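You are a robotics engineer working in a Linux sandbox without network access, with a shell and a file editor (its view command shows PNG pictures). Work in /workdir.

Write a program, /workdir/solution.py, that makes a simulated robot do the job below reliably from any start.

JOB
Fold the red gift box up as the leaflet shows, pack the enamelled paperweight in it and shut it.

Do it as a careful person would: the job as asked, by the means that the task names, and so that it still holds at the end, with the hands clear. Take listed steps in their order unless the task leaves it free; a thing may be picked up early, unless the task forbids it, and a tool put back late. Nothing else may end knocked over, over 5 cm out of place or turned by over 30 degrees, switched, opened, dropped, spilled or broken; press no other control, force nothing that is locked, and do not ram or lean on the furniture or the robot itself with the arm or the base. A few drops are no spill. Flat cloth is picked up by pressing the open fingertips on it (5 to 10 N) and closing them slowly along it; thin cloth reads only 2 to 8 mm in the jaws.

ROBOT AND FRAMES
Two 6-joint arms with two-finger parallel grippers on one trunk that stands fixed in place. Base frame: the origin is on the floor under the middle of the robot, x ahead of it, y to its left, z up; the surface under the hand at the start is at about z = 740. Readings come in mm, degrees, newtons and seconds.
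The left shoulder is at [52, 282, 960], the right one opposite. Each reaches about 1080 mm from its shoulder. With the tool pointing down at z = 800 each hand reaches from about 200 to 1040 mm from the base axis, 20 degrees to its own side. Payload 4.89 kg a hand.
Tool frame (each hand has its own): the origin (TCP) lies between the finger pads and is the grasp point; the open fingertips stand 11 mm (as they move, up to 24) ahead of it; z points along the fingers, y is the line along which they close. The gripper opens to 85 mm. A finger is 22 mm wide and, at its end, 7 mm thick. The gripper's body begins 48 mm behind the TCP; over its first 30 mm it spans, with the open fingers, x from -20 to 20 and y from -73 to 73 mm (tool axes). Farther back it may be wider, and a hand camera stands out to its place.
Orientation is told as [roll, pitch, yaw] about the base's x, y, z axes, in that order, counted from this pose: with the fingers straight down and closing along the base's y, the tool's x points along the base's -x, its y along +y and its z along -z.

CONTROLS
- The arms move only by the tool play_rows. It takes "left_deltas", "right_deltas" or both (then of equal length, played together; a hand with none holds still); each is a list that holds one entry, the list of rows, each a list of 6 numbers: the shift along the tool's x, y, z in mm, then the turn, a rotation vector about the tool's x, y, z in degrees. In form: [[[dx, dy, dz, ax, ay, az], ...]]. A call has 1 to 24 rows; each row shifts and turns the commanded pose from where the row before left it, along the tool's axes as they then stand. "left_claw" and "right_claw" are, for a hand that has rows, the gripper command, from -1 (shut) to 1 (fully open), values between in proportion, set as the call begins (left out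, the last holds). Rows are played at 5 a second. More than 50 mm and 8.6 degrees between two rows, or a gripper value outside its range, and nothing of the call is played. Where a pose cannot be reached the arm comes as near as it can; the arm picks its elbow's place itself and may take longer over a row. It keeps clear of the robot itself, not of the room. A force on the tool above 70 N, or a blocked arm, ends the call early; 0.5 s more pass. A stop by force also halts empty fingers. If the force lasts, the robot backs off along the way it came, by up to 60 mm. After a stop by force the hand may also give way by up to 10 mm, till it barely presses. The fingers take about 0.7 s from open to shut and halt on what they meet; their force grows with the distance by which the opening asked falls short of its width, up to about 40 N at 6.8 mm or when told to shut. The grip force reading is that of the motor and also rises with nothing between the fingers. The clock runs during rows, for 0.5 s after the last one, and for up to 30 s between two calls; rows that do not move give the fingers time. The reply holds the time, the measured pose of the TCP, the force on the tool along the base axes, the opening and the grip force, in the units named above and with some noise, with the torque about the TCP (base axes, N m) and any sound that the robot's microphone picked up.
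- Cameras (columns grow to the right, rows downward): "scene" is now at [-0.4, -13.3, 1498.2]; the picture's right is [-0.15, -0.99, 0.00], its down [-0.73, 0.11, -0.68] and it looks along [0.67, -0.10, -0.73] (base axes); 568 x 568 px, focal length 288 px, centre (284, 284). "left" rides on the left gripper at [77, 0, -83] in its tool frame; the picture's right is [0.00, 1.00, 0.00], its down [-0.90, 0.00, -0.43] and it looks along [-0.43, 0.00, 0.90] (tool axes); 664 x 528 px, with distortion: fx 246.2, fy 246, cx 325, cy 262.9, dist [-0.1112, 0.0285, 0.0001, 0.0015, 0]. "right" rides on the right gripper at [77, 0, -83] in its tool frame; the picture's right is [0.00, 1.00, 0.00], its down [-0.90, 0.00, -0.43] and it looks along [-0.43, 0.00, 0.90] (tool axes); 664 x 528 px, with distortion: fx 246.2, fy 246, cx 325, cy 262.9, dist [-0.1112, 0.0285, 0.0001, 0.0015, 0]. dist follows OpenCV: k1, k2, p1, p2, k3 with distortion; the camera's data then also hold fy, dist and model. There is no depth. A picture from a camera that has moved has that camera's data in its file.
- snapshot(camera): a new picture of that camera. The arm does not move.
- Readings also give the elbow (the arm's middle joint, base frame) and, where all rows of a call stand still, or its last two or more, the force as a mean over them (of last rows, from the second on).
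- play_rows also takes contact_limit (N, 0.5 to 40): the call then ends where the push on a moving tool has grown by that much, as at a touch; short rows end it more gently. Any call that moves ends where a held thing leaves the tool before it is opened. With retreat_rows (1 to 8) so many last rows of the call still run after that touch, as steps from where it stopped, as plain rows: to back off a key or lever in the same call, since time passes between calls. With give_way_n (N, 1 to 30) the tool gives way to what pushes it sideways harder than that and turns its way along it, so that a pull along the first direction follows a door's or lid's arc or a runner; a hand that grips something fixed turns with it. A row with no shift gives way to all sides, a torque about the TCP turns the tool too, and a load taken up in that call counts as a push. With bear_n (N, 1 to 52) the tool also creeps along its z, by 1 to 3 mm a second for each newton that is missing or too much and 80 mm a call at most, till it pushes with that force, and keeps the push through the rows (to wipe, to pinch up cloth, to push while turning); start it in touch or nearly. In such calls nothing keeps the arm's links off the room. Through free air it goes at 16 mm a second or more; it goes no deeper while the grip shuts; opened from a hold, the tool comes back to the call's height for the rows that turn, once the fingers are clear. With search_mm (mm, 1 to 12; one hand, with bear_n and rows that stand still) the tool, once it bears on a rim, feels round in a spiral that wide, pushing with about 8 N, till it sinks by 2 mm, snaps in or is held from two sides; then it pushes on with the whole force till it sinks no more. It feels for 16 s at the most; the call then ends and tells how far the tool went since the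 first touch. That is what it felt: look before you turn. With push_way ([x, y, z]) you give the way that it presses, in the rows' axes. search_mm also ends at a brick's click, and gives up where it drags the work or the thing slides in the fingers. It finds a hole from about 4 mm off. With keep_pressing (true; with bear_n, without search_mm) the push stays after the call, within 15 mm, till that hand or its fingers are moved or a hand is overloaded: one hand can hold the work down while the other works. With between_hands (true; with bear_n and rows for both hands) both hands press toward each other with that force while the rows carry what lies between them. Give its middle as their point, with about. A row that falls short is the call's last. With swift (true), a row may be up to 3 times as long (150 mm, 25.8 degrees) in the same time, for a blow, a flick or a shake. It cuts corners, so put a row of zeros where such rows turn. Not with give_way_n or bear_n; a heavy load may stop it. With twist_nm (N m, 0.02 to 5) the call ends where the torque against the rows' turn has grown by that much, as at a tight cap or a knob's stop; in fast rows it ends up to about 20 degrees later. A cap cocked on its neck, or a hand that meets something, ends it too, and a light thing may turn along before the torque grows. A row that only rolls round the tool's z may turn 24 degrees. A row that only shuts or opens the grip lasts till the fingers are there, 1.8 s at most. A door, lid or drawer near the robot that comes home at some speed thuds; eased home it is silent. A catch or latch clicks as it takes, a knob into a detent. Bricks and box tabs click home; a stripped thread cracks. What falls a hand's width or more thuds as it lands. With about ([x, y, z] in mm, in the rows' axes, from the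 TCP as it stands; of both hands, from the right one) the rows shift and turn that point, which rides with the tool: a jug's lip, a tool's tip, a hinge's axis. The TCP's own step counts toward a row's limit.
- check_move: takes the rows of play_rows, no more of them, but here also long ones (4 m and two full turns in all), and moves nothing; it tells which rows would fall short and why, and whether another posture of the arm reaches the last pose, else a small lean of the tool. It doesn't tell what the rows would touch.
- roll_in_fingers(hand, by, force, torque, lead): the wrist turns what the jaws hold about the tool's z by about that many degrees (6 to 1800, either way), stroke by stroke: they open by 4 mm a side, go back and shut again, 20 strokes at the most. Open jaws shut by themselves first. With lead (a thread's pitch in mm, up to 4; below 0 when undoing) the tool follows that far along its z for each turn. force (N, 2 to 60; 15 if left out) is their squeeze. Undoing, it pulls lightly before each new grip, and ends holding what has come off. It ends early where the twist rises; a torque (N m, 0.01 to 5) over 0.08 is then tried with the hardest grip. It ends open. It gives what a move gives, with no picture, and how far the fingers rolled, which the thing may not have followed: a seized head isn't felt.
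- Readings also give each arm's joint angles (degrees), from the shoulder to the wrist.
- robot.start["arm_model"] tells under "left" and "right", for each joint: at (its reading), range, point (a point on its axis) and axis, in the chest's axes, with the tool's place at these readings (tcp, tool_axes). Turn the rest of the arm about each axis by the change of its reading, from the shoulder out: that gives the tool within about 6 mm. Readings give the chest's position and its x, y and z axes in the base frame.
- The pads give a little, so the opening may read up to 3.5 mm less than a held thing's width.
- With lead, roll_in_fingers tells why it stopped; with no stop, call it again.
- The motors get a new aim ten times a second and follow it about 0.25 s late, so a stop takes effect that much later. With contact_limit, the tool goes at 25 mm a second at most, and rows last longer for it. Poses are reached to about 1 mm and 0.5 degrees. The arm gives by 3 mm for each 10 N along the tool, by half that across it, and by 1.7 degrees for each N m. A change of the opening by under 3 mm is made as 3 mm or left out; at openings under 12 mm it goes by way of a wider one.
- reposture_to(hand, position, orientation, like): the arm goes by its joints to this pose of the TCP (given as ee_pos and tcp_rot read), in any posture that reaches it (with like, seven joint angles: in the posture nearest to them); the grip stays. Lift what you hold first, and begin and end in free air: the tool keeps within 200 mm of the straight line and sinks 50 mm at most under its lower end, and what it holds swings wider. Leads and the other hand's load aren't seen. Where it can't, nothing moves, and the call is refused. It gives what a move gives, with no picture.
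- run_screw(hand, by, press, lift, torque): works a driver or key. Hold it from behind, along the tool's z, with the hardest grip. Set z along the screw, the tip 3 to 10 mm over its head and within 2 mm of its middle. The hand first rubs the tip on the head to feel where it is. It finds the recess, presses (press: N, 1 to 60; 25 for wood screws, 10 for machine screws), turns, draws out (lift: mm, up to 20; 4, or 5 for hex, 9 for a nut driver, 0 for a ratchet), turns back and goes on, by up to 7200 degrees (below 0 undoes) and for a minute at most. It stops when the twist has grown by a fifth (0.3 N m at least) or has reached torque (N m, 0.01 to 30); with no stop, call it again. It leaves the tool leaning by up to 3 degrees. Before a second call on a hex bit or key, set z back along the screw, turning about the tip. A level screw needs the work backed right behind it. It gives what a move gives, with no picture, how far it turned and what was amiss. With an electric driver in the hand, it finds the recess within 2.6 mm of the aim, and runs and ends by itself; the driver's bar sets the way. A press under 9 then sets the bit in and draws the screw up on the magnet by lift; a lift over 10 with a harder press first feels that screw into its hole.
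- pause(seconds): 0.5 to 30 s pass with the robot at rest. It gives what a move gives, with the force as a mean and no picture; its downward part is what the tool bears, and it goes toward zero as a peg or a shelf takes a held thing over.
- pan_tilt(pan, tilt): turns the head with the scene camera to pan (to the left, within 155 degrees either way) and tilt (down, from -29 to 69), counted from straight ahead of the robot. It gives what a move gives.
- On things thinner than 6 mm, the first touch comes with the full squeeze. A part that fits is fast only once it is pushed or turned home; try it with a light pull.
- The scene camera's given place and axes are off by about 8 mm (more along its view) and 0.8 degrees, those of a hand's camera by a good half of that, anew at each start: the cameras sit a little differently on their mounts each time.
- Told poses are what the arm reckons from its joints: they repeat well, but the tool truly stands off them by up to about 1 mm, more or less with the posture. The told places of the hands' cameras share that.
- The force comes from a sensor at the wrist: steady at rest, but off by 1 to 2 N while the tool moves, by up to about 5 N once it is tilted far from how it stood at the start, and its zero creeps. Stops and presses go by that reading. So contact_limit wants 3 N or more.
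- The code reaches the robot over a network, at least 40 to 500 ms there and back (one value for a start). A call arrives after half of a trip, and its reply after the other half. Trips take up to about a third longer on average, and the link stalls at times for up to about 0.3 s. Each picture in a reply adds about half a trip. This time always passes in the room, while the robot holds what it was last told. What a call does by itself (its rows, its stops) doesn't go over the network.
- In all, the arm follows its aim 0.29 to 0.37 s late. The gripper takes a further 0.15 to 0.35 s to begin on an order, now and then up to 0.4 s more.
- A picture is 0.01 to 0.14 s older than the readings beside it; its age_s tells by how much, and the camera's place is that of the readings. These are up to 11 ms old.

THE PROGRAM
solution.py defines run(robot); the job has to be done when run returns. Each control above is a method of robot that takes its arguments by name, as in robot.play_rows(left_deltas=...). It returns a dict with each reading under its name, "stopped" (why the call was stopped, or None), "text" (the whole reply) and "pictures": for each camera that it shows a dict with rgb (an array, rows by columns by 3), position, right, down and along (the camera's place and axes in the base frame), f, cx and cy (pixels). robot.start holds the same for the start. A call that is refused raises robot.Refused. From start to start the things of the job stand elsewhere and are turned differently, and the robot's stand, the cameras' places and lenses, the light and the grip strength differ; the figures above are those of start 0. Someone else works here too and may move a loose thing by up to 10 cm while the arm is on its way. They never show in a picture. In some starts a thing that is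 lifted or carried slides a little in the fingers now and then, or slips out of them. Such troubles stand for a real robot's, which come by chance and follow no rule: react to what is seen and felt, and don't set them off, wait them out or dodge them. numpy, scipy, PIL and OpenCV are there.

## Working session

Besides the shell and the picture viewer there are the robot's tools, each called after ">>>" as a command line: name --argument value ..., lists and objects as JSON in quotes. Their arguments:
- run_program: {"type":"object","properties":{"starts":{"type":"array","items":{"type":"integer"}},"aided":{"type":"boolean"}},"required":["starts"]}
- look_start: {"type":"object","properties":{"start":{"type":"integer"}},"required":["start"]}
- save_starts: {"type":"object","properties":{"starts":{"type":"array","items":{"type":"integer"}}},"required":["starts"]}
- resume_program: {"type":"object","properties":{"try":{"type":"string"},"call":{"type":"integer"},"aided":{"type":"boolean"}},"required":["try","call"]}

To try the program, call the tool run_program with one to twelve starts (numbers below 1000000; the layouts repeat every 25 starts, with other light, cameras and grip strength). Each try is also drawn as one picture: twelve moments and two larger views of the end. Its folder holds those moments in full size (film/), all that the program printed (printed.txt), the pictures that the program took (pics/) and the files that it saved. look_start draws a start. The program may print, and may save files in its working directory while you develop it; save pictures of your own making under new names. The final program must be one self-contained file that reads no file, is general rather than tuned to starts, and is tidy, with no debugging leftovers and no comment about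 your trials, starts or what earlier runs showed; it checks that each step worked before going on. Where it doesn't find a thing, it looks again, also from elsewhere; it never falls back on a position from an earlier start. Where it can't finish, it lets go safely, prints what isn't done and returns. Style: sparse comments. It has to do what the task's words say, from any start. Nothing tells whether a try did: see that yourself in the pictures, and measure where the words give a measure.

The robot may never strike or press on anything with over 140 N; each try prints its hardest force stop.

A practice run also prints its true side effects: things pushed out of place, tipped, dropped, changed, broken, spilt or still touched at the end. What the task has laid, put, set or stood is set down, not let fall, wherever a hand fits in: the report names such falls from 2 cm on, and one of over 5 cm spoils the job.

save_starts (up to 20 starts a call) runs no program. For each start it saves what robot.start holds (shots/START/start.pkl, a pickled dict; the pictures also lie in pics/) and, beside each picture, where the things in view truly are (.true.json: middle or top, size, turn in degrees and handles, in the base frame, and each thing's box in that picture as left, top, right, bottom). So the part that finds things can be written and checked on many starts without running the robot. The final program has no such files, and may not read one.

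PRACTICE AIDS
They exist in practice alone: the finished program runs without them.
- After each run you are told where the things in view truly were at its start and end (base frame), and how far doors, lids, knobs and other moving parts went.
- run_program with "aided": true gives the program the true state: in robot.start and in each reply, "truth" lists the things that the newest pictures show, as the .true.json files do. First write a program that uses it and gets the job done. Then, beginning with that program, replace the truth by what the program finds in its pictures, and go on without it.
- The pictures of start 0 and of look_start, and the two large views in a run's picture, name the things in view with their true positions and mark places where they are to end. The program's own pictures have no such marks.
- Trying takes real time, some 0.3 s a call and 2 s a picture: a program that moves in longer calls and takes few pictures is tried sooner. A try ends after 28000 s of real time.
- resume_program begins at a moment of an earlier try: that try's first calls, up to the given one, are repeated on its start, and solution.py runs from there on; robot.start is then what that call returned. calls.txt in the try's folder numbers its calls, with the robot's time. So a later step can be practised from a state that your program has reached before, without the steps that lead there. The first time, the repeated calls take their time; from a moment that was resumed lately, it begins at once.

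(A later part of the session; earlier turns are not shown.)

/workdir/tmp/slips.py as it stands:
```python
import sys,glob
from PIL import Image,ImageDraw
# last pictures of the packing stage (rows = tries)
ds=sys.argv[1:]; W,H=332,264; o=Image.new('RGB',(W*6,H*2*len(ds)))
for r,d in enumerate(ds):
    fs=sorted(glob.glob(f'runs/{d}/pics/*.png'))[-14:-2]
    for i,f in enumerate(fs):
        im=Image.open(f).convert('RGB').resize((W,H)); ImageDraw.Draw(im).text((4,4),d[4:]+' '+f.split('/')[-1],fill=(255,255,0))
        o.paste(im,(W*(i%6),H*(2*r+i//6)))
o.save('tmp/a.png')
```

>>> run_program --starts '[162,172,176,192,177,178,179,180,181,182,183,184]'

```text
start 162: the program ran to its end; ended at 797 s after 450 calls; force stops 0; side effects: none; picture: runs/104_start162/film.png
truly, at the start (base frame, mm): red gift box middle [392.0, 5.0, 741.0], turned 17.0 degrees; enamelled paperweight middle [424.0, -205.0, 751.0], turned -6.0 degrees; red gift box inside top [392.0, 7.0, 743.0], turned 17.0 degrees; box leaflet middle [702.0, 28.0, 873.0], turned -109.0 degrees; red gift box right back ear middle [477.0, 113.0, 741.0], turned to 0.0 degrees (shut 90.0, open 0.0); red gift box right lid wing middle [444.0, 182.0, 741.0], turned to 0.0 degrees (shut 90.0, open 0.0); red gift box right side middle [500.0, 39.0, 741.0], turned to 0.0 degrees (shut 90.0, open 0.0); red gift box back wall middle [369.0, 80.0, 741.0], turned to -0.0 degrees (shut 90.0, open 0.0); red gift box lid middle [347.0, 149.0, 741.0], turned to -0.0 degrees (shut 90.0, open 0.0); red gift box right front ear middle [524.0, -38.0, 741.0], turned to -0.0 degrees (shut 90.0, open 0.0); red gift box inner wall middle [430.0, -117.0, 741.0], turned to -0.0 degrees (shut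 90.0, open 0.0); red gift box lid flap middle [327.0, 215.0, 741.0], turned to 0.0 degrees (shut 90.0, open 0.0); red gift box wall top middle [423.0, -93.0, 741.0], turned to -0.0 degrees (shut 90.0, open 0.0); red gift box front wall middle [416.0, -70.0, 741.0], turned to -0.0 degrees (shut 90.0, open 0.0); red gift box left front ear middle [308.0, -105.0, 741.0], turned to -0.0 degrees (shut 90.0, open 0.0); red gift box left lid wing middle [249.0, 121.0, 741.0], turned to 0.0 degrees (shut 90.0, open 0.0)
truly, at the end (base frame, mm): red gift box back wall middle [476.0, 72.0, 763.0], turned to 87.0 degrees (shut 90.0, open 0.0); red gift box wall top middle [454.0, -37.0, 785.0], turned to 85.4 degrees (shut 90.0, open 0.0); red gift box front wall middle [453.0, -40.0, 763.0], turned to 89.3 degrees (shut 90.0, open 0.0); red gift box lid middle [466.0, 23.0, 785.0], turned to 92.4 degrees (shut 90.0, open 0.0); red gift box inner wall middle [454.0, -33.0, 764.0], turned to 93.6 degrees (shut 90.0, open 0.0); red gift box lid flap middle [455.0, -29.0, 768.0], turned to 87.0 degrees (shut 90.0, open 0.0); red gift box left side middle [375.0, 34.0, 763.0], turned to 89.6 degrees (shut 90.0, open 0.0)
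truly, parts that move: red gift box right back ear turns from 90 (shut) to 0 (open) degrees: 0 at the start, -30.6 to 156.6 on the way, 89.3 at the end; red gift box right lid wing turns from 90 (shut) to 0 (open) degrees: 0 at the start, -0.1 to 147.4 on the way, 87.5 at the end; red gift box right side turns from 90 (shut) to 0 (open) degrees: 0 at the start, 0 to 147.2 on the way, 89.9 at the end; red gift box back wall turns from 90 (shut) to 0 (open) degrees: -0 at the start, -0.1 to 91.2 on the way, 87 at the end; red gift box lid turns from 90 (shut) to 0 (open) degrees: -0 at the start, -3.3 to 92.4 on the way, 92.4 at the end; red gift box right front ear turns from 90 (shut) to 0 (open) degrees: -0 at the start, -30.7 to 158.4 on the way, 89.5 at the end; red gift box inner wall turns from 90 (shut) to 0 (open) degrees: -0 at the start, -0.7 to 109.4 on the way, 93.6 at the end; red gift box lid flap turns from 90 (shut) to 0 (open) degrees: 0 at the start, -5.8 to 109.5 on the way, 87 at the end

start 172: the program ran to its end; ended at 837 s after 446 calls; force stops 0; side effects: none; picture: runs/104_start172/film.png
truly, at the start (base frame, mm): red gift box middle [743.0, -82.0, 741.0], turned -174.0 degrees; enamelled paperweight middle [684.0, -392.0, 751.0], turned 135.0 degrees; red gift box inside top [743.0, -83.0, 743.0], turned -174.0 degrees; red gift box right front ear middle [622.0, -14.0, 741.0], turned to -0.0 degrees (shut 90.0, open 0.0); red gift box inner wall middle [730.0, 45.0, 741.0], turned to -0.0 degrees (shut 90.0, open 0.0); red gift box right lid wing middle [658.0, -246.0, 741.0], turned to 0.0 degrees (shut 90.0, open 0.0); red gift box wall top middle [732.0, 21.0, 741.0], turned to -0.0 degrees (shut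 90.0, open 0.0); red gift box front wall middle [735.0, -4.0, 741.0], turned to -0.0 degrees (shut 90.0, open 0.0); red gift box right back ear middle [639.0, -171.0, 741.0], turned to 0.0 degrees (shut 90.0, open 0.0); red gift box lid flap middle [767.0, -300.0, 741.0], turned to 0.0 degrees (shut 90.0, open 0.0); red gift box right side middle [631.0, -94.0, 741.0], turned to 0.0 degrees (shut 90.0, open 0.0); red gift box lid middle [759.0, -232.0, 741.0], turned to -0.0 degrees (shut 90.0, open 0.0); red gift box left front ear middle [847.0, 10.0, 741.0], turned to -0.0 degrees (shut 90.0, open 0.0); red gift box back wall middle [752.0, -160.0, 741.0], turned to -0.0 degrees (shut 90.0, open 0.0)
truly, at the end (base frame, mm): 
truly, parts that move: red gift box right front ear turns from 90 (shut) to 0 (open) degrees: -0 at the start, -36.9 to 156.3 on the way, 89.5 at the end; red gift box inner wall turns from 90 (shut) to 0 (open) degrees: -0 at the start, -0.8 to 108.6 on the way, 97 at the end; red gift box right lid wing turns from 90 (shut) to 0 (open) degrees: 0 at the start, 0 to 152.5 on the way, 88.5 at the end; red gift box wall top turns from 90 (shut) to 0 (open) degrees: -0 at the start, -0.6 to 98.4 on the way, 81.9 at the end; red gift box front wall turns from 90 (shut) to 0 (open) degrees: -0 at the start, -0.1 to 90.6 on the way, 89.4 at the end; red gift box right back ear turns from 90 (shut) to 0 (open) degrees: 0 at the start, -36.9 to 157.1 on the way, 89.4 at the end; red gift box lid flap turns from 90 (shut) to 0 (open) degrees: 0 at the start, -4.4 to 110.2 on the way, 87 at the end; red gift box right side turns from 90 (shut) to 0 (open) degrees: 0 at the start, 0 to 148.6 on the way, 89 at the end

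start 176: the program ran to its end; ended at 842 s after 450 calls; force stops 0; side effects: none; picture: runs/104_start176/film.png
truly, at the start (base frame, mm): red gift box middle [696.0, 65.0, 741.0], turned 149.0 degrees; enamelled paperweight middle [751.0, -250.0, 751.0], turned -161.0 degrees; red gift box inside top [695.0, 63.0, 743.0], turned 149.0 degrees; red gift box right front ear middle [641.0, 192.0, 741.0], turned to -0.0 degrees (shut 90.0, open 0.0); red gift box inner wall middle [762.0, 174.0, 741.0], turned to -0.0 degrees (shut 90.0, open 0.0); red gift box wall top middle [749.0, 153.0, 741.0], turned to -0.0 degrees (shut 90.0, open 0.0); red gift box front wall middle [737.0, 132.0, 741.0], turned to -0.0 degrees (shut 90.0, open 0.0); red gift box right side middle [599.0, 124.0, 741.0], turned to 0.0 degrees (shut 90.0, open 0.0); red gift box left front ear middle [834.0, 75.0, 741.0], turned to -0.0 degrees (shut 90.0, open 0.0); red gift box lid flap middle [582.0, -123.0, 741.0], turned to 0.0 degrees (shut 90.0, open 0.0); red gift box right back ear middle [559.0, 57.0, 741.0], turned to 0.0 degrees (shut 90.0, open 0.0); red gift box back wall middle [655.0, -2.0, 741.0], turned to -0.0 degrees (shut 90.0, open 0.0); red gift box left side middle [793.0, 6.0, 741.0], turned to 0.0 degrees (shut 90.0, open 0.0); red gift box lid middle [618.0, -64.0, 741.0], turned to -0.0 degrees (shut 90.0, open 0.0); red gift box right lid wing middle [529.0, -14.0, 741.0], turned to 0.0 degrees (shut 90.0, open 0.0); red gift box left lid wing middle [704.0, -120.0, 741.0], turned to 0.0 degrees (shut 90.0, open 0.0)
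truly, at the end (base frame, mm): 
truly, parts that move: red gift box right front ear turns from 90 (shut) to 0 (open) degrees: -0 at the start, -28 to 153.7 on the way, 89.5 at the end; red gift box inner wall turns from 90 (shut) to 0 (open) degrees: -0 at the start, -0 to 109.4 on the way, 96.2 at the end; red gift box wall top turns from 90 (shut) to 0 (open) degrees: -0 at the start, -0.5 to 98.4 on the way, 82.8 at the end; red gift box front wall turns from 90 (shut) to 0 (open) degrees: -0 at the start, -0.7 to 90.7 on the way, 89.3 at the end; red gift box right side turns from 90 (shut) to 0 (open) degrees: 0 at the start, 0 to 146.6 on the way, 89 at the end; red gift box left front ear turns from 90 (shut) to 0 (open) degrees: -0 at the start, -27.7 to 157.5 on the way, 89.5 at the end; red gift box lid flap turns from 90 (shut) to 0 (open) degrees: 0 at the start, -7.4 to 119.4 on the way, 87.1 at the end; red gift box right back ear turns from 90 (shut) to 0 (open) degrees: 0 at the start, -28 to 155 on the way, 89.4 at the end

start 192: the program ran to its end; ended at 864 s after 478 calls; force stops 0; side effects: none; picture: runs/104_start192/film.png
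truly, at the start (base frame, mm): red gift box middle [361.0, 124.0, 741.0], turned -38.0 degrees; enamelled paperweight middle [399.0, -149.0, 751.0], turned 18.0 degrees; red gift box inside top [362.0, 126.0, 743.0], turned -38.0 degrees; box leaflet middle [703.0, 72.0, 873.0], turned -75.0 degrees; red gift box lid flap middle [497.0, 297.0, 741.0], turned to 0.0 degrees (shut 90.0, open 0.0); red gift box right lid wing middle [536.0, 181.0, 741.0], turned to 0.0 degrees (shut 90.0, open 0.0); red gift box lid middle [455.0, 243.0, 741.0], turned to -0.0 degrees (shut 90.0, open 0.0); red gift box right side middle [449.0, 54.0, 741.0], turned to 0.0 degrees (shut 90.0, open 0.0); red gift box right front ear middle [399.0, -9.0, 741.0], turned to -0.0 degrees (shut 90.0, open 0.0); red gift box right back ear middle [497.0, 115.0, 741.0], turned to 0.0 degrees (shut 90.0, open 0.0); red gift box left lid wing middle [376.0, 308.0, 741.0], turned to 0.0 degrees (shut 90.0, open 0.0); red gift box back wall middle [409.0, 186.0, 741.0], turned to -0.0 degrees (shut 90.0, open 0.0); red gift box left back ear middle [320.0, 255.0, 741.0], turned to 0.0 degrees (shut 90.0, open 0.0)
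truly, at the end (base frame, mm): red gift box lid middle [472.0, 345.0, 784.0], turned to 93.1 degrees (shut 90.0, open 0.0); red gift box wall top middle [470.0, 284.0, 785.0], turned to 85.9 degrees (shut 90.0, open 0.0); red gift box left lid wing middle [386.0, 346.0, 769.0], turned to 91.5 degrees (shut 90.0, open 0.0); red gift box back wall middle [474.0, 395.0, 763.0], turned to 87.1 degrees (shut 90.0, open 0.0); red gift box left side middle [380.0, 341.0, 763.0], turned to 90.0 degrees (shut 90.0, open 0.0); red gift box lid flap middle [470.0, 292.0, 767.0], turned to 86.3 degrees (shut 90.0, open 0.0); red gift box inner wall middle [470.0, 288.0, 764.0], turned to 93.1 degrees (shut 90.0, open 0.0); red gift box front wall middle [470.0, 281.0, 763.0], turned to 89.3 degrees (shut 90.0, open 0.0); red gift box right side middle [563.0, 334.0, 763.0], turned to 89.6 degrees (shut 90.0, open 0.0)
truly, parts that move: red gift box lid flap turns from 90 (shut) to 0 (open) degrees: 0 at the start, -3.4 to 105 on the way, 86.3 at the end; red gift box right lid wing turns from 90 (shut) to 0 (open) degrees: 0 at the start, 0 to 160.4 on the way, 92.8 at the end; red gift box lid turns from 90 (shut) to 0 (open) degrees: -0 at the start, -2.3 to 93.1 on the way, 93.1 at the end; red gift box right side turns from 90 (shut) to 0 (open) degrees: 0 at the start, 0 to 145.2 on the way, 89.6 at the end; red gift box right front ear turns from 90 (shut) to 0 (open) degrees: -0 at the start, -25.8 to 159.5 on the way, 89.5 at the end; red gift box right back ear turns from 90 (shut) to 0 (open) degrees: 0 at the start, -25.8 to 157.6 on the way, 89.3 at the end; red gift box left lid wing turns from 90 (shut) to 0 (open) degrees: 0 at the start, -0.7 to 158.5 on the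 way, 91.5 at the end; red gift box back wall turns from 90 (shut) to 0 (open) degrees: -0 at the start, -0.1 to 91.3 on the way, 87.1 at the end

start 177: the program ran to its end; ended at 858 s after 458 calls; force stops 0; side effects: none; picture: runs/104_start177/film.png
truly, at the start (base frame, mm): red gift box middle [793.0, 82.0, 741.0], turned -27.0 degrees; enamelled paperweight middle [833.0, -206.0, 751.0], turned 18.0 degrees; red gift box inside top [794.0, 83.0, 743.0], turned -27.0 degrees; red gift box left back ear middle [727.0, 202.0, 741.0], turned to 0.0 degrees (shut 90.0, open 0.0); red gift box left side middle [692.0, 132.0, 741.0], turned to 0.0 degrees (shut 90.0, open 0.0); red gift box left lid wing middle [770.0, 265.0, 741.0], turned to 0.0 degrees (shut 90.0, open 0.0); red gift box left front ear middle [656.0, 60.0, 741.0], turned to -0.0 degrees (shut 90.0, open 0.0); red gift box inner wall middle [736.0, -33.0, 741.0], turned to -0.0 degrees (shut 90.0, open 0.0); red gift box back wall middle [828.0, 152.0, 741.0], turned to -0.0 degrees (shut 90.0, open 0.0); red gift box wall top middle [747.0, -11.0, 741.0], turned to -0.0 degrees (shut 90.0, open 0.0); red gift box lid middle [861.0, 217.0, 741.0], turned to -0.0 degrees (shut 90.0, open 0.0); red gift box front wall middle [758.0, 12.0, 741.0], turned to -0.0 degrees (shut 90.0, open 0.0); red gift box lid flap middle [891.0, 278.0, 741.0], turned to 0.0 degrees (shut 90.0, open 0.0); red gift box right front ear middle [858.0, -41.0, 741.0], turned to -0.0 degrees (shut 90.0, open 0.0)
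truly, at the end (base frame, mm): red gift box left side middle [608.0, 99.0, 763.0], turned to 89.9 degrees (shut 90.0, open 0.0)
truly, parts that move: red gift box left back ear turns from 90 (shut) to 0 (open) degrees: 0 at the start, -25.6 to 159.7 on the way, 89.3 at the end; red gift box left side turns from 90 (shut) to 0 (open) degrees: 0 at the start, 0 to 145.2 on the way, 89.9 at the end; red gift box left lid wing turns from 90 (shut) to 0 (open) degrees: 0 at the start, -0.3 to 164.6 on the way, 95.2 at the end; red gift box left front ear turns from 90 (shut) to 0 (open) degrees: -0 at the start, -25.7 to 157.2 on the way, 89.5 at the end; red gift box inner wall turns from 90 (shut) to 0 (open) degrees: -0 at the start, -0 to 108.6 on the way, 97 at the end; red gift box back wall turns from 90 (shut) to 0 (open) degrees: -0 at the start, -0.1 to 90.8 on the way, 87 at the end; red gift box wall top turns from 90 (shut) to 0 (open) degrees: -0 at the start, -0.5 to 98.3 on the way, 81.9 at the end; red gift box lid turns from 90 (shut) to 0 (open) degrees: -0 at the start, -2.8 to 92.5 on the way, 92.5 at the end

start 178: the program ran to its end; ended at 985 s after 498 calls; force stops 0; side effects: none; picture: runs/104_start178/film.png
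truly, at the start (base frame, mm): red gift box middle [755.0, -94.0, 741.0], turned 10.0 degrees; enamelled paperweight middle [799.0, -370.0, 751.0], turned -147.0 degrees; red gift box inside top [755.0, -93.0, 743.0], turned 10.0 degrees; red gift box left lid wing middle [628.0, 40.0, 741.0], turned to 0.0 degrees (shut 90.0, open 0.0); red gift box left back ear middle [630.0, -37.0, 741.0], turned to 0.0 degrees (shut 90.0, open 0.0); red gift box lid flap middle [717.0, 122.0, 741.0], turned to 0.0 degrees (shut 90.0, open 0.0); red gift box lid middle [729.0, 55.0, 741.0], turned to -0.0 degrees (shut 90.0, open 0.0); red gift box back wall middle [741.0, -17.0, 741.0], turned to -0.0 degrees (shut 90.0, open 0.0); red gift box left side middle [643.0, -114.0, 741.0], turned to 0.0 degrees (shut 90.0, open 0.0); red gift box left front ear middle [657.0, -193.0, 741.0], turned to -0.0 degrees (shut 90.0, open 0.0); red gift box right lid wing middle [830.0, 75.0, 741.0], turned to 0.0 degrees (shut 90.0, open 0.0); red gift box right back ear middle [853.0, 1.0, 741.0], turned to 0.0 degrees (shut 90.0, open 0.0); red gift box inner wall middle [777.0, -220.0, 741.0], turned to -0.0 degrees (shut 90.0, open 0.0); red gift box front wall middle [768.0, -172.0, 741.0], turned to -0.0 degrees (shut 90.0, open 0.0); red gift box wall top middle [772.0, -196.0, 741.0], turned to -0.0 degrees (shut 90.0, open 0.0); red gift box right side middle [866.0, -75.0, 741.0], turned to 0.0 degrees (shut 90.0, open 0.0)
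truly, at the end (base frame, mm): red gift box left front ear middle [616.0, -87.0, 763.0], turned to 89.5 degrees (shut 90.0, open 0.0)
truly, parts that move: red gift box left lid wing turns from 90 (shut) to 0 (open) degrees: 0 at the start, 0 to 162.3 on the way, 94.3 at the end; red gift box left back ear turns from 90 (shut) to 0 (open) degrees: 0 at the start, -27.9 to 157.5 on the way, 89.3 at the end; red gift box lid flap turns from 90 (shut) to 0 (open) degrees: 0 at the start, -5.3 to 116.9 on the way, 87.7 at the end; red gift box lid turns from 90 (shut) to 0 (open) degrees: -0 at the start, -3.6 to 91.5 on the way, 91.5 at the end; red gift box back wall turns from 90 (shut) to 0 (open) degrees: -0 at the start, -0.1 to 91 on the way, 86.9 at the end; red gift box left side turns from 90 (shut) to 0 (open) degrees: 0 at the start, 0 to 146.5 on the way, 89.7 at the end; red gift box left front ear turns from 90 (shut) to 0 (open) degrees: -0 at the start, -27.9 to 157.8 on the way, 89.5 at the end; red gift box right lid wing turns from 90 (shut) to 0 (open) degrees: 0 at the start, 0 to 162.9 on the way, 94.6 at the end
side+: the side+ stands at only 14 degrees

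start 179: the program ran to its end; ended at 839 s after 447 calls; force stops 0; side effects: none; picture: runs/104_start179/film.png
truly, at the start (base frame, mm): red gift box middle [720.0, 63.0, 741.0], turned -113.0 degrees; enamelled paperweight middle [793.0, -244.0, 751.0], turned -22.0 degrees; red gift box inside top [722.0, 63.0, 743.0], turned -113.0 degrees; red gift box inner wall middle [603.0, 113.0, 741.0], turned to 0.0 degrees (shut 90.0, open 0.0); red gift box wall top middle [625.0, 103.0, 741.0], turned to -0.0 degrees (shut 90.0, open 0.0); red gift box left front ear middle [690.0, 199.0, 741.0], turned to -0.0 degrees (shut 90.0, open 0.0); red gift box front wall middle [648.0, 94.0, 741.0], turned to -0.0 degrees (shut 90.0, open 0.0); red gift box right side middle [676.0, -41.0, 741.0], turned to 0.0 degrees (shut 90.0, open 0.0); red gift box right front ear middle [602.0, -10.0, 741.0], turned to -0.0 degrees (shut 90.0, open 0.0); red gift box right back ear middle [748.0, -71.0, 741.0], turned to 0.0 degrees (shut 90.0, open 0.0); red gift box left side middle [764.0, 168.0, 741.0], turned to 0.0 degrees (shut 90.0, open 0.0); red gift box right lid wing middle [822.0, -91.0, 741.0], turned to 0.0 degrees (shut 90.0, open 0.0)
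truly, at the end (base frame, mm): red gift box middle [696.0, 40.0, 741.0], turned 3.0 degrees
truly, parts that move: red gift box inner wall turns from 90 (shut) to 0 (open) degrees: 0 at the start, -0.7 to 106 on the way, 97.3 at the end; red gift box wall top turns from 90 (shut) to 0 (open) degrees: -0 at the start, -0.5 to 98.3 on the way, 81.7 at the end; red gift box left front ear turns from 90 (shut) to 0 (open) degrees: -0 at the start, -28.9 to 158.3 on the way, 89.6 at the end; red gift box front wall turns from 90 (shut) to 0 (open) degrees: -0 at the start, -0.3 to 90.7 on the way, 89.4 at the end; red gift box right side turns from 90 (shut) to 0 (open) degrees: 0 at the start, 0 to 147.6 on the way, 89 at the end; red gift box right front ear turns from 90 (shut) to 0 (open) degrees: -0 at the start, -32.8 to 157.4 on the way, 89.5 at the end; red gift box right back ear turns from 90 (shut) to 0 (open) degrees: 0 at the start, -32.8 to 157.2 on the way, 89.4 at the end; red gift box left side turns from 90 (shut) to 0 (open) degrees: 0 at the start, 0 to 146.8 on the way, 90.1 at the end

start 180: the program ran to its end; ended at 1053 s after 498 calls; force stops 1, the hardest at 77 N; side effects: none; picture: runs/104_start180/film.png
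truly, at the start (base frame, mm): red gift box middle [743.0, 22.0, 741.0], turned -176.0 degrees; enamelled paperweight middle [786.0, -326.0, 751.0], turned 62.0 degrees; red gift box inside top [743.0, 21.0, 743.0], turned -176.0 degrees; red gift box right lid wing middle [651.0, -138.0, 741.0], turned to 0.0 degrees (shut 90.0, open 0.0); red gift box lid flap middle [758.0, -197.0, 741.0], turned to 0.0 degrees (shut 90.0, open 0.0); red gift box right back ear middle [636.0, -63.0, 741.0], turned to 0.0 degrees (shut 90.0, open 0.0); red gift box right front ear middle [625.0, 95.0, 741.0], turned to -0.0 degrees (shut 90.0, open 0.0); red gift box lid middle [753.0, -129.0, 741.0], turned to -0.0 degrees (shut 90.0, open 0.0); red gift box inner wall middle [735.0, 150.0, 741.0], turned to -0.0 degrees (shut 90.0, open 0.0); red gift box wall top middle [736.0, 125.0, 741.0], turned to -0.0 degrees (shut 90.0, open 0.0); red gift box front wall middle [738.0, 100.0, 741.0], turned to -0.0 degrees (shut 90.0, open 0.0); red gift box right side middle [630.0, 15.0, 741.0], turned to 0.0 degrees (shut 90.0, open 0.0); red gift box back wall middle [748.0, -56.0, 741.0], turned to -0.0 degrees (shut 90.0, open 0.0); red gift box left lid wing middle [856.0, -124.0, 741.0], turned to 0.0 degrees (shut 90.0, open 0.0); red gift box left front ear middle [851.0, 110.0, 741.0], turned to -0.0 degrees (shut 90.0, open 0.0); red gift box left side middle [856.0, 30.0, 741.0], turned to 0.0 degrees (shut 90.0, open 0.0)
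truly, at the end (base frame, mm): 
truly, parts that move: red gift box right lid wing turns from 90 (shut) to 0 (open) degrees: 0 at the start, 0 to 159.9 on the way, 92.2 at the end; red gift box lid flap turns from 90 (shut) to 0 (open) degrees: 0 at the start, -10.2 to 101.6 on the way, 86.8 at the end; red gift box right back ear turns from 90 (shut) to 0 (open) degrees: 0 at the start, -27.7 to 157.9 on the way, 89.2 at the end; red gift box right front ear turns from 90 (shut) to 0 (open) degrees: -0 at the start, -27.7 to 156.6 on the way, 89.5 at the end; red gift box lid turns from 90 (shut) to 0 (open) degrees: -0 at the start, -1.4 to 92.5 on the way, 92.5 at the end; red gift box inner wall turns from 90 (shut) to 0 (open) degrees: -0 at the start, -0.8 to 108.7 on the way, 85.1 at the end; red gift box wall top turns from 90 (shut) to 0 (open) degrees: -0 at the start, -0.5 to 98.6 on the way, 93.9 at the end; red gift box front wall turns from 90 (shut) to 0 (open) degrees: -0 at the start, -0.6 to 90.8 on the way, 89.3 at the end
shut: stopped in row 11 (right hand): the force on the tool passed its limit at 77 N (the readings are from after the stop); the commanded pose is now the measured one

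start 181: the program ran to its end; ended at 939 s after 450 calls; force stops 0; side effects: none; picture: runs/104_start181/film.png
truly, at the start (base frame, mm): red gift box middle [777.0, 45.0, 741.0], turned 8.0 degrees; enamelled paperweight middle [778.0, -185.0, 751.0], turned 49.0 degrees; red gift box inside top [776.0, 47.0, 743.0], turned 8.0 degrees; red gift box left lid wing middle [653.0, 182.0, 741.0], turned to 0.0 degrees (shut 90.0, open 0.0); red gift box lid flap middle [745.0, 262.0, 741.0], turned to 0.0 degrees (shut 90.0, open 0.0); red gift box left back ear middle [654.0, 105.0, 741.0], turned to 0.0 degrees (shut 90.0, open 0.0); red gift box lid middle [755.0, 195.0, 741.0], turned to -0.0 degrees (shut 90.0, open 0.0); red gift box back wall middle [765.0, 122.0, 741.0], turned to -0.0 degrees (shut 90.0, open 0.0); red gift box left front ear middle [676.0, -51.0, 741.0], turned to -0.0 degrees (shut 90.0, open 0.0); red gift box left side middle [665.0, 29.0, 741.0], turned to 0.0 degrees (shut 90.0, open 0.0); red gift box right lid wing middle [856.0, 212.0, 741.0], turned to 0.0 degrees (shut 90.0, open 0.0); red gift box right back ear middle [877.0, 138.0, 741.0], turned to 0.0 degrees (shut 90.0, open 0.0); red gift box inner wall middle [795.0, -81.0, 741.0], turned to -0.0 degrees (shut 90.0, open 0.0); red gift box wall top middle [791.0, -57.0, 741.0], turned to -0.0 degrees (shut 90.0, open 0.0); red gift box front wall middle [788.0, -33.0, 741.0], turned to -0.0 degrees (shut 90.0, open 0.0)
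truly, at the end (base frame, mm): 
truly, parts that move: red gift box left lid wing turns from 90 (shut) to 0 (open) degrees: 0 at the start, -0.4 to 163.8 on the way, 95 at the end; red gift box lid flap turns from 90 (shut) to 0 (open) degrees: 0 at the start, -6.6 to 113 on the way, 86.8 at the end; red gift box left back ear turns from 90 (shut) to 0 (open) degrees: 0 at the start, -34.5 to 154.1 on the way, 89.3 at the end; red gift box lid turns from 90 (shut) to 0 (open) degrees: -0 at the start, -3.4 to 92.6 on the way, 92.6 at the end; red gift box back wall turns from 90 (shut) to 0 (open) degrees: -0 at the start, -0.1 to 90.7 on the way, 87 at the end; red gift box left front ear turns from 90 (shut) to 0 (open) degrees: -0 at the start, -34.5 to 156.8 on the way, 89.5 at the end; red gift box left side turns from 90 (shut) to 0 (open) degrees: 0 at the start, 0 to 148 on the way, 89.7 at the end; red gift box right lid wing turns from 90 (shut) to 0 (open) degrees: 0 at the start, -0.1 to 150.3 on the way, 87.3 at the end

start 182: the program ran to its end; ended at 929 s after 454 calls; force stops 0; side effects: none; picture: runs/104_start182/film.png
truly, at the start (base frame, mm): red gift box middle [831.0, 141.0, 741.0], turned 7.0 degrees; enamelled paperweight middle [805.0, -237.0, 751.0], turned 108.0 degrees; red gift box inside top [830.0, 142.0, 743.0], turned 7.0 degrees; red gift box left lid wing middle [710.0, 281.0, 741.0], turned to 0.0 degrees (shut 90.0, open 0.0); red gift box left back ear middle [709.0, 204.0, 741.0], turned to 0.0 degrees (shut 90.0, open 0.0); red gift box lid middle [812.0, 291.0, 741.0], turned to -0.0 degrees (shut 90.0, open 0.0); red gift box lid flap middle [804.0, 359.0, 741.0], turned to 0.0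 degrees (shut 90.0, open 0.0); red gift box back wall middle [821.0, 218.0, 741.0], turned to -0.0 degrees (shut 90.0, open 0.0); red gift box left side middle [718.0, 127.0, 741.0], turned to 0.0 degrees (shut 90.0, open 0.0); red gift box right lid wing middle [914.0, 306.0, 741.0], turned to 0.0 degrees (shut 90.0, open 0.0); red gift box left front ear middle [728.0, 47.0, 741.0], turned to -0.0 degrees (shut 90.0, open 0.0); red gift box right back ear middle [933.0, 232.0, 741.0], turned to 0.0 degrees (shut 90.0, open 0.0); red gift box front wall middle [840.0, 63.0, 741.0], turned to -0.0 degrees (shut 90.0, open 0.0); red gift box right side middle [943.0, 155.0, 741.0], turned to 0.0 degrees (shut 90.0, open 0.0); red gift box wall top middle [843.0, 38.0, 741.0], turned to -0.0 degrees (shut 90.0, open 0.0); red gift box inner wall middle [846.0, 14.0, 741.0], turned to -0.0 degrees (shut 90.0, open 0.0)
truly, at the end (base frame, mm): red gift box left lid wing middle [612.0, 93.0, 770.0], turned to 90.9 degrees (shut 90.0, open 0.0); red gift box left side middle [607.0, 89.0, 763.0], turned to 90.3 degrees (shut 90.0, open 0.0)
truly, parts that move: red gift box left lid wing turns from 90 (shut) to 0 (open) degrees: 0 at the start, 0 to 161.5 on the way, 90.9 at the end; red gift box left back ear turns from 90 (shut) to 0 (open) degrees: 0 at the start, -27.6 to 156.8 on the way, 89.3 at the end; red gift box lid turns from 90 (shut) to 0 (open) degrees: -0 at the start, -3.3 to 92.3 on the way, 92.3 at the end; red gift box lid flap turns from 90 (shut) to 0 (open) degrees: 0 at the start, -4.4 to 101 on the way, 87 at the end; red gift box back wall turns from 90 (shut) to 0 (open) degrees: -0 at the start, -0.1 to 90.6 on the way, 87 at the end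; red gift box left side turns from 90 (shut) to 0 (open) degrees: 0 at the start, 0 to 145.9 on the way, 90.3 at the end; red gift box right lid wing turns from 90 (shut) to 0 (open) degrees: 0 at the start, -0.3 to 149.8 on the way, 87.6 at the end; red gift box left front ear turns from 90 (shut) to 0 (open) degrees: -0 at the start, -27.6 to 156.5 on the way, 89.6 at the end

start 183: the program ran to its end; ended at 847 s after 469 calls; force stops 0; side effects: none; picture: runs/104_start183/film.png
truly, at the start (base frame, mm): red gift box middle [830.0, 138.0, 741.0], turned -15.0 degrees; enamelled paperweight middle [792.0, -258.0, 751.0], turned 105.0 degrees; red gift box inside top [831.0, 140.0, 743.0], turned -15.0 degrees; red gift box left back ear middle [741.0, 242.0, 741.0], turned to 0.0 degrees (shut 90.0, open 0.0); red gift box left side middle [721.0, 168.0, 741.0], turned to 0.0 degrees (shut 90.0, open 0.0); red gift box left front ear middle [700.0, 90.0, 741.0], turned to -0.0 degrees (shut 90.0, open 0.0); red gift box left lid wing middle [771.0, 313.0, 741.0], turned to 0.0 degrees (shut 90.0, open 0.0); red gift box inner wall middle [797.0, 15.0, 741.0], turned to -0.0 degrees (shut 90.0, open 0.0); red gift box wall top middle [804.0, 39.0, 741.0], turned to -0.0 degrees (shut 90.0, open 0.0); red gift box back wall middle [850.0, 214.0, 741.0], turned to -0.0 degrees (shut 90.0, open 0.0); red gift box front wall middle [810.0, 63.0, 741.0], turned to -0.0 degrees (shut 90.0, open 0.0); red gift box lid middle [869.0, 285.0, 741.0], turned to -0.0 degrees (shut 90.0, open 0.0); red gift box right front ear middle [919.0, 32.0, 741.0], turned to -0.0 degrees (shut 90.0, open 0.0); red gift box lid flap middle [887.0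, 351.0, 741.0], turned to 0.0 degrees (shut 90.0, open 0.0)
truly, at the end (base frame, mm): 
truly, parts that move: red gift box left back ear turns from 90 (shut) to 0 (open) degrees: 0 at the start, -27.9 to 158.3 on the way, 89.3 at the end; red gift box left side turns from 90 (shut) to 0 (open) degrees: 0 at the start, 0 to 146.5 on the way, 89.9 at the end; red gift box left front ear turns from 90 (shut) to 0 (open) degrees: -0 at the start, -27.9 to 156.7 on the way, 89.5 at the end; red gift box left lid wing turns from 90 (shut) to 0 (open) degrees: 0 at the start, -0.4 to 160.2 on the way, 92.9 at the end; red gift box inner wall turns from 90 (shut) to 0 (open) degrees: -0 at the start, -0.9 to 108.9 on the way, 96.9 at the end; red gift box wall top turns from 90 (shut) to 0 (open) degrees: -0 at the start, -0.6 to 98.5 on the way, 82 at the end; red gift box back wall turns from 90 (shut) to 0 (open) degrees: -0 at the start, -0.1 to 91.2 on the way, 87 at the end; red gift box front wall turns from 90 (shut) to 0 (open) degrees: -0 at the start, -0.1 to 90.7 on the way, 89.4 at the end

start 184: the program ran to its end; ended at 977 s after 467 calls; force stops 0; side effects: none; picture: runs/104_start184/film.png
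truly, at the start (base frame, mm): red gift box middle [791.0, 108.0, 741.0], turned 44.0 degrees; enamelled paperweight middle [971.0, -43.0, 751.0], turned -44.0 degrees; red gift box inside top [790.0, 109.0, 743.0], turned 44.0 degrees; red gift box lid flap middle [640.0, 267.0, 741.0], turned to 0.0 degrees (shut 90.0, open 0.0); red gift box lid middle [687.0, 217.0, 741.0], turned to -0.0 degrees (shut 90.0, open 0.0); red gift box right lid wing middle [759.0, 290.0, 741.0], turned to 0.0 degrees (shut 90.0, open 0.0); red gift box left lid wing middle [611.0, 148.0, 741.0], turned to 0.0 degrees (shut 90.0, open 0.0); red gift box back wall middle [737.0, 164.0, 741.0], turned to -0.0 degrees (shut 90.0, open 0.0); red gift box right back ear middle [819.0, 242.0, 741.0], turned to 0.0 degrees (shut 90.0, open 0.0); red gift box left back ear middle [656.0, 86.0, 741.0], turned to 0.0 degrees (shut 90.0, open 0.0); red gift box right side middle [873.0, 186.0, 741.0], turned to 0.0 degrees (shut 90.0, open 0.0); red gift box left side middle [709.0, 30.0, 741.0], turned to 0.0 degrees (shut 90.0, open 0.0); red gift box left front ear middle [765.0, -28.0, 741.0], turned to -0.0 degrees (shut 90.0, open 0.0)
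truly, at the end (base frame, mm): red gift box left side middle [489.0, 274.0, 763.0], turned to 89.9 degrees (shut 90.0, open 0.0); red gift box lid middle [581.0, 268.0, 785.0], turned to 92.2 degrees (shut 90.0, open 0.0); red gift box back wall middle [588.0, 318.0, 763.0], turned to 87.0 degrees (shut 90.0, open 0.0); red gift box wall top middle [572.0, 208.0, 785.0], turned to 83.1 degrees (shut 90.0, open 0.0); red gift box lid flap middle [573.0, 216.0, 769.0], turned to 87.1 degrees (shut 90.0, open 0.0); red gift box inner wall middle [572.0, 212.0, 764.0], turned to 95.9 degrees (shut 90.0, open 0.0); red gift box front wall middle [571.0, 205.0, 763.0], turned to 89.3 degrees (shut 90.0, open 0.0); red gift box right side middle [670.0, 248.0, 763.0], turned to 89.5 degrees (shut 90.0, open 0.0)
truly, parts that move: red gift box lid flap turns from 90 (shut) to 0 (open) degrees: 0 at the start, -5 to 105.3 on the way, 87.1 at the end; red gift box lid turns from 90 (shut) to 0 (open) degrees: -0 at the start, -4.3 to 92.2 on the way, 92.2 at the end; red gift box right lid wing turns from 90 (shut) to 0 (open) degrees: 0 at the start, 0 to 158.9 on the way, 92.3 at the end; red gift box left lid wing turns from 90 (shut) to 0 (open) degrees: 0 at the start, -0.5 to 158.8 on the way, 92.3 at the end; red gift box back wall turns from 90 (shut) to 0 (open) degrees: -0 at the start, -0.1 to 91.3 on the way, 87 at the end; red gift box right back ear turns from 90 (shut) to 0 (open) degrees: 0 at the start, -25.3 to 158.1 on the way, 89.3 at the end; red gift box left back ear turns from 90 (shut) to 0 (open) degrees: 0 at the start, -36.1 to 155.9 on the way, 89.3 at the end; red gift box right side turns from 90 (shut) to 0 (open) degrees: 0 at the start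, 0 to 145.1 on the way, 89.5 at the end
```

```bash
cd /workdir && ls runs/104_start180/pics/*.png | awk -F/ '{print $NF}' | sed 's/.png//' | tail -24 | tr '\n' ' '; python3 tmp/slips.py 104_start180; grep -n "" runs/104_start180/calls.txt | sed -n 415,500p | cut -d: -f2 | tr '\n' ';'
```

```text
380_left 384_left 398_left 404_right 409_scene 412_right 418_right 420_right 422_right 437_right 441_right 443_right 445_right 458_right 461_right 471_left 485_right 500_scene 503_left 508_right 517_left 528_right 543_right 549_left 415 877.4 s play_rows;416 879.3 s play_rows;417 879.6 s check_move;418 883.3 s play_rows;419 883.7 s snapshot;420 884.5 s check_move;421 886.6 s play_rows;422 887.0 s check_move;423 892.8 s play_rows;424 894.1 s play_rows;425 895.8 s play_rows;426 897.7 s play_rows;427 899.6 s play_rows;428 903.7 s play_rows;429 905.8 s play_rows;430 908.7 s play_rows;431 911.0 s play_rows;432 914.8 s play_rows;433 915.2 s snapshot;434 917.1 s play_rows;435 918.7 s play_rows;436 922.8 s play_rows;437 925.7 s play_rows;438 926.1 s check_move;439 928.2 s play_rows;440 929.7 s play_rows;441 930.1 s check_move;442 932.2 s play_rows;443 932.6 s check_move;444 936.3 s play_rows;445 936.7 s check_move;446 940.8 s play_rows;447 941.2 s snapshot;448 949.5 s check_move;449 952.6 s play_rows;450 953.0 s snapshot;451 957.1 s check_move;452 960.6 s play_rows;453 961.0 s check_move;454 964.3 s play_rows;455 964.7 s snapshot;456 965.5 s check_move;457 967.2 s play_rows;458 968.7 s play_rows;459 970.2 s play_rows;460 971.9 s play_rows;461 973.7 s play_rows;462 974.1 s check_move;463 977.8 s play_rows;464 978.2 s snapshot;465 978.9 s check_move;466 982.4 s play_rows;467 984.1 s play_rows;468 986.0 s play_rows;469 987.9 s play_rows;470 992.0 s play_rows;471 995.5 s play_rows;472 997.8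 s play_rows;473 1001.5 s play_rows;474 1001.9 s snapshot;475 1003.6 s play_rows;476 1007.7 s play_rows;477 1011.0 s play_rows;478 1013.5 s play_rows;479 1016.1 s play_rows;480 1016.5 s check_move;481 1019.2 s play_rows;482 1020.9 s play_rows;483 1024.9 s pause;484 1026.6 s play_rows;485 1027.0 s check_move;486 1031.1 s play_rows;487 1031.5 s check_move;488 1035.4 s play_rows;489 1035.8 s snapshot;490 1037.0 s check_move;491 1040.3 s play_rows;492 1040.7 s check_move;493 1044.4 s play_rows;494 1044.8 s snapshot;495 1045.5 s check_move;496 1048.1 s play_rows;497 1048.5 s check_move;498 1052.5 s play_rows;
```

View /workdir/tmp/a.png

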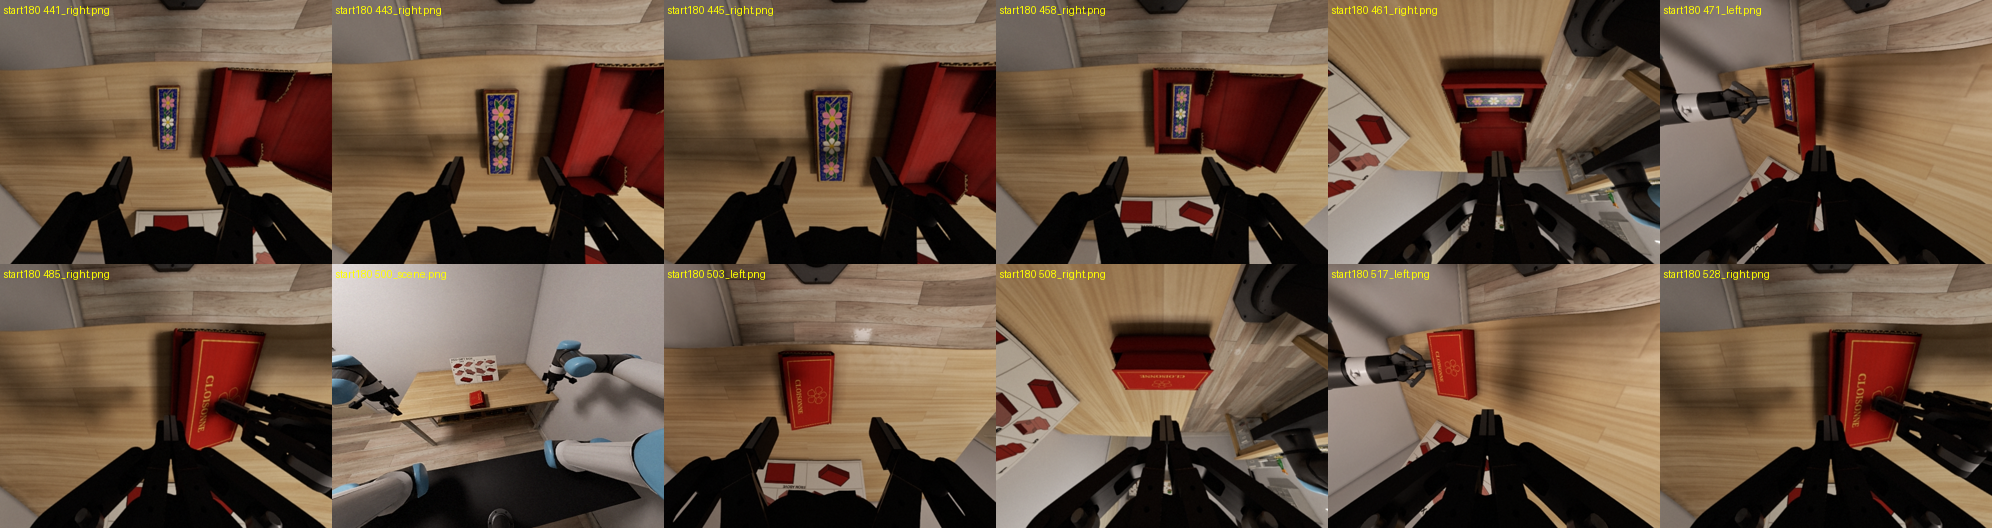

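```bash
cd /workdir && python3 - <<'E'
import cv2,numpy as np
d='runs/104_start180/pics/'
a=[cv2.imread(d+f) for f in('485_right.png','528_right.png','508_right.png')]
g=lambda im:np.uint8(255*(im/255.)**0.55)
o=[cv2.resize(g(a[0])[110:390,300:560],None,fx=2.4,fy=2.4,interpolation=cv2.INTER_CUBIC),cv2.resize(g(a[1])[110:390,300:560],None,fx=2.4,fy=2.4,interpolation=cv2.INTER_CUBIC),cv2.resize(g(a[2])[60:340,200:460],None,fx=2.4,fy=2.4,interpolation=cv2.INTER_CUBIC)]
cv2.imwrite('tmp/a.png',np.hstack(o))
E
```

```text
(no output)
```

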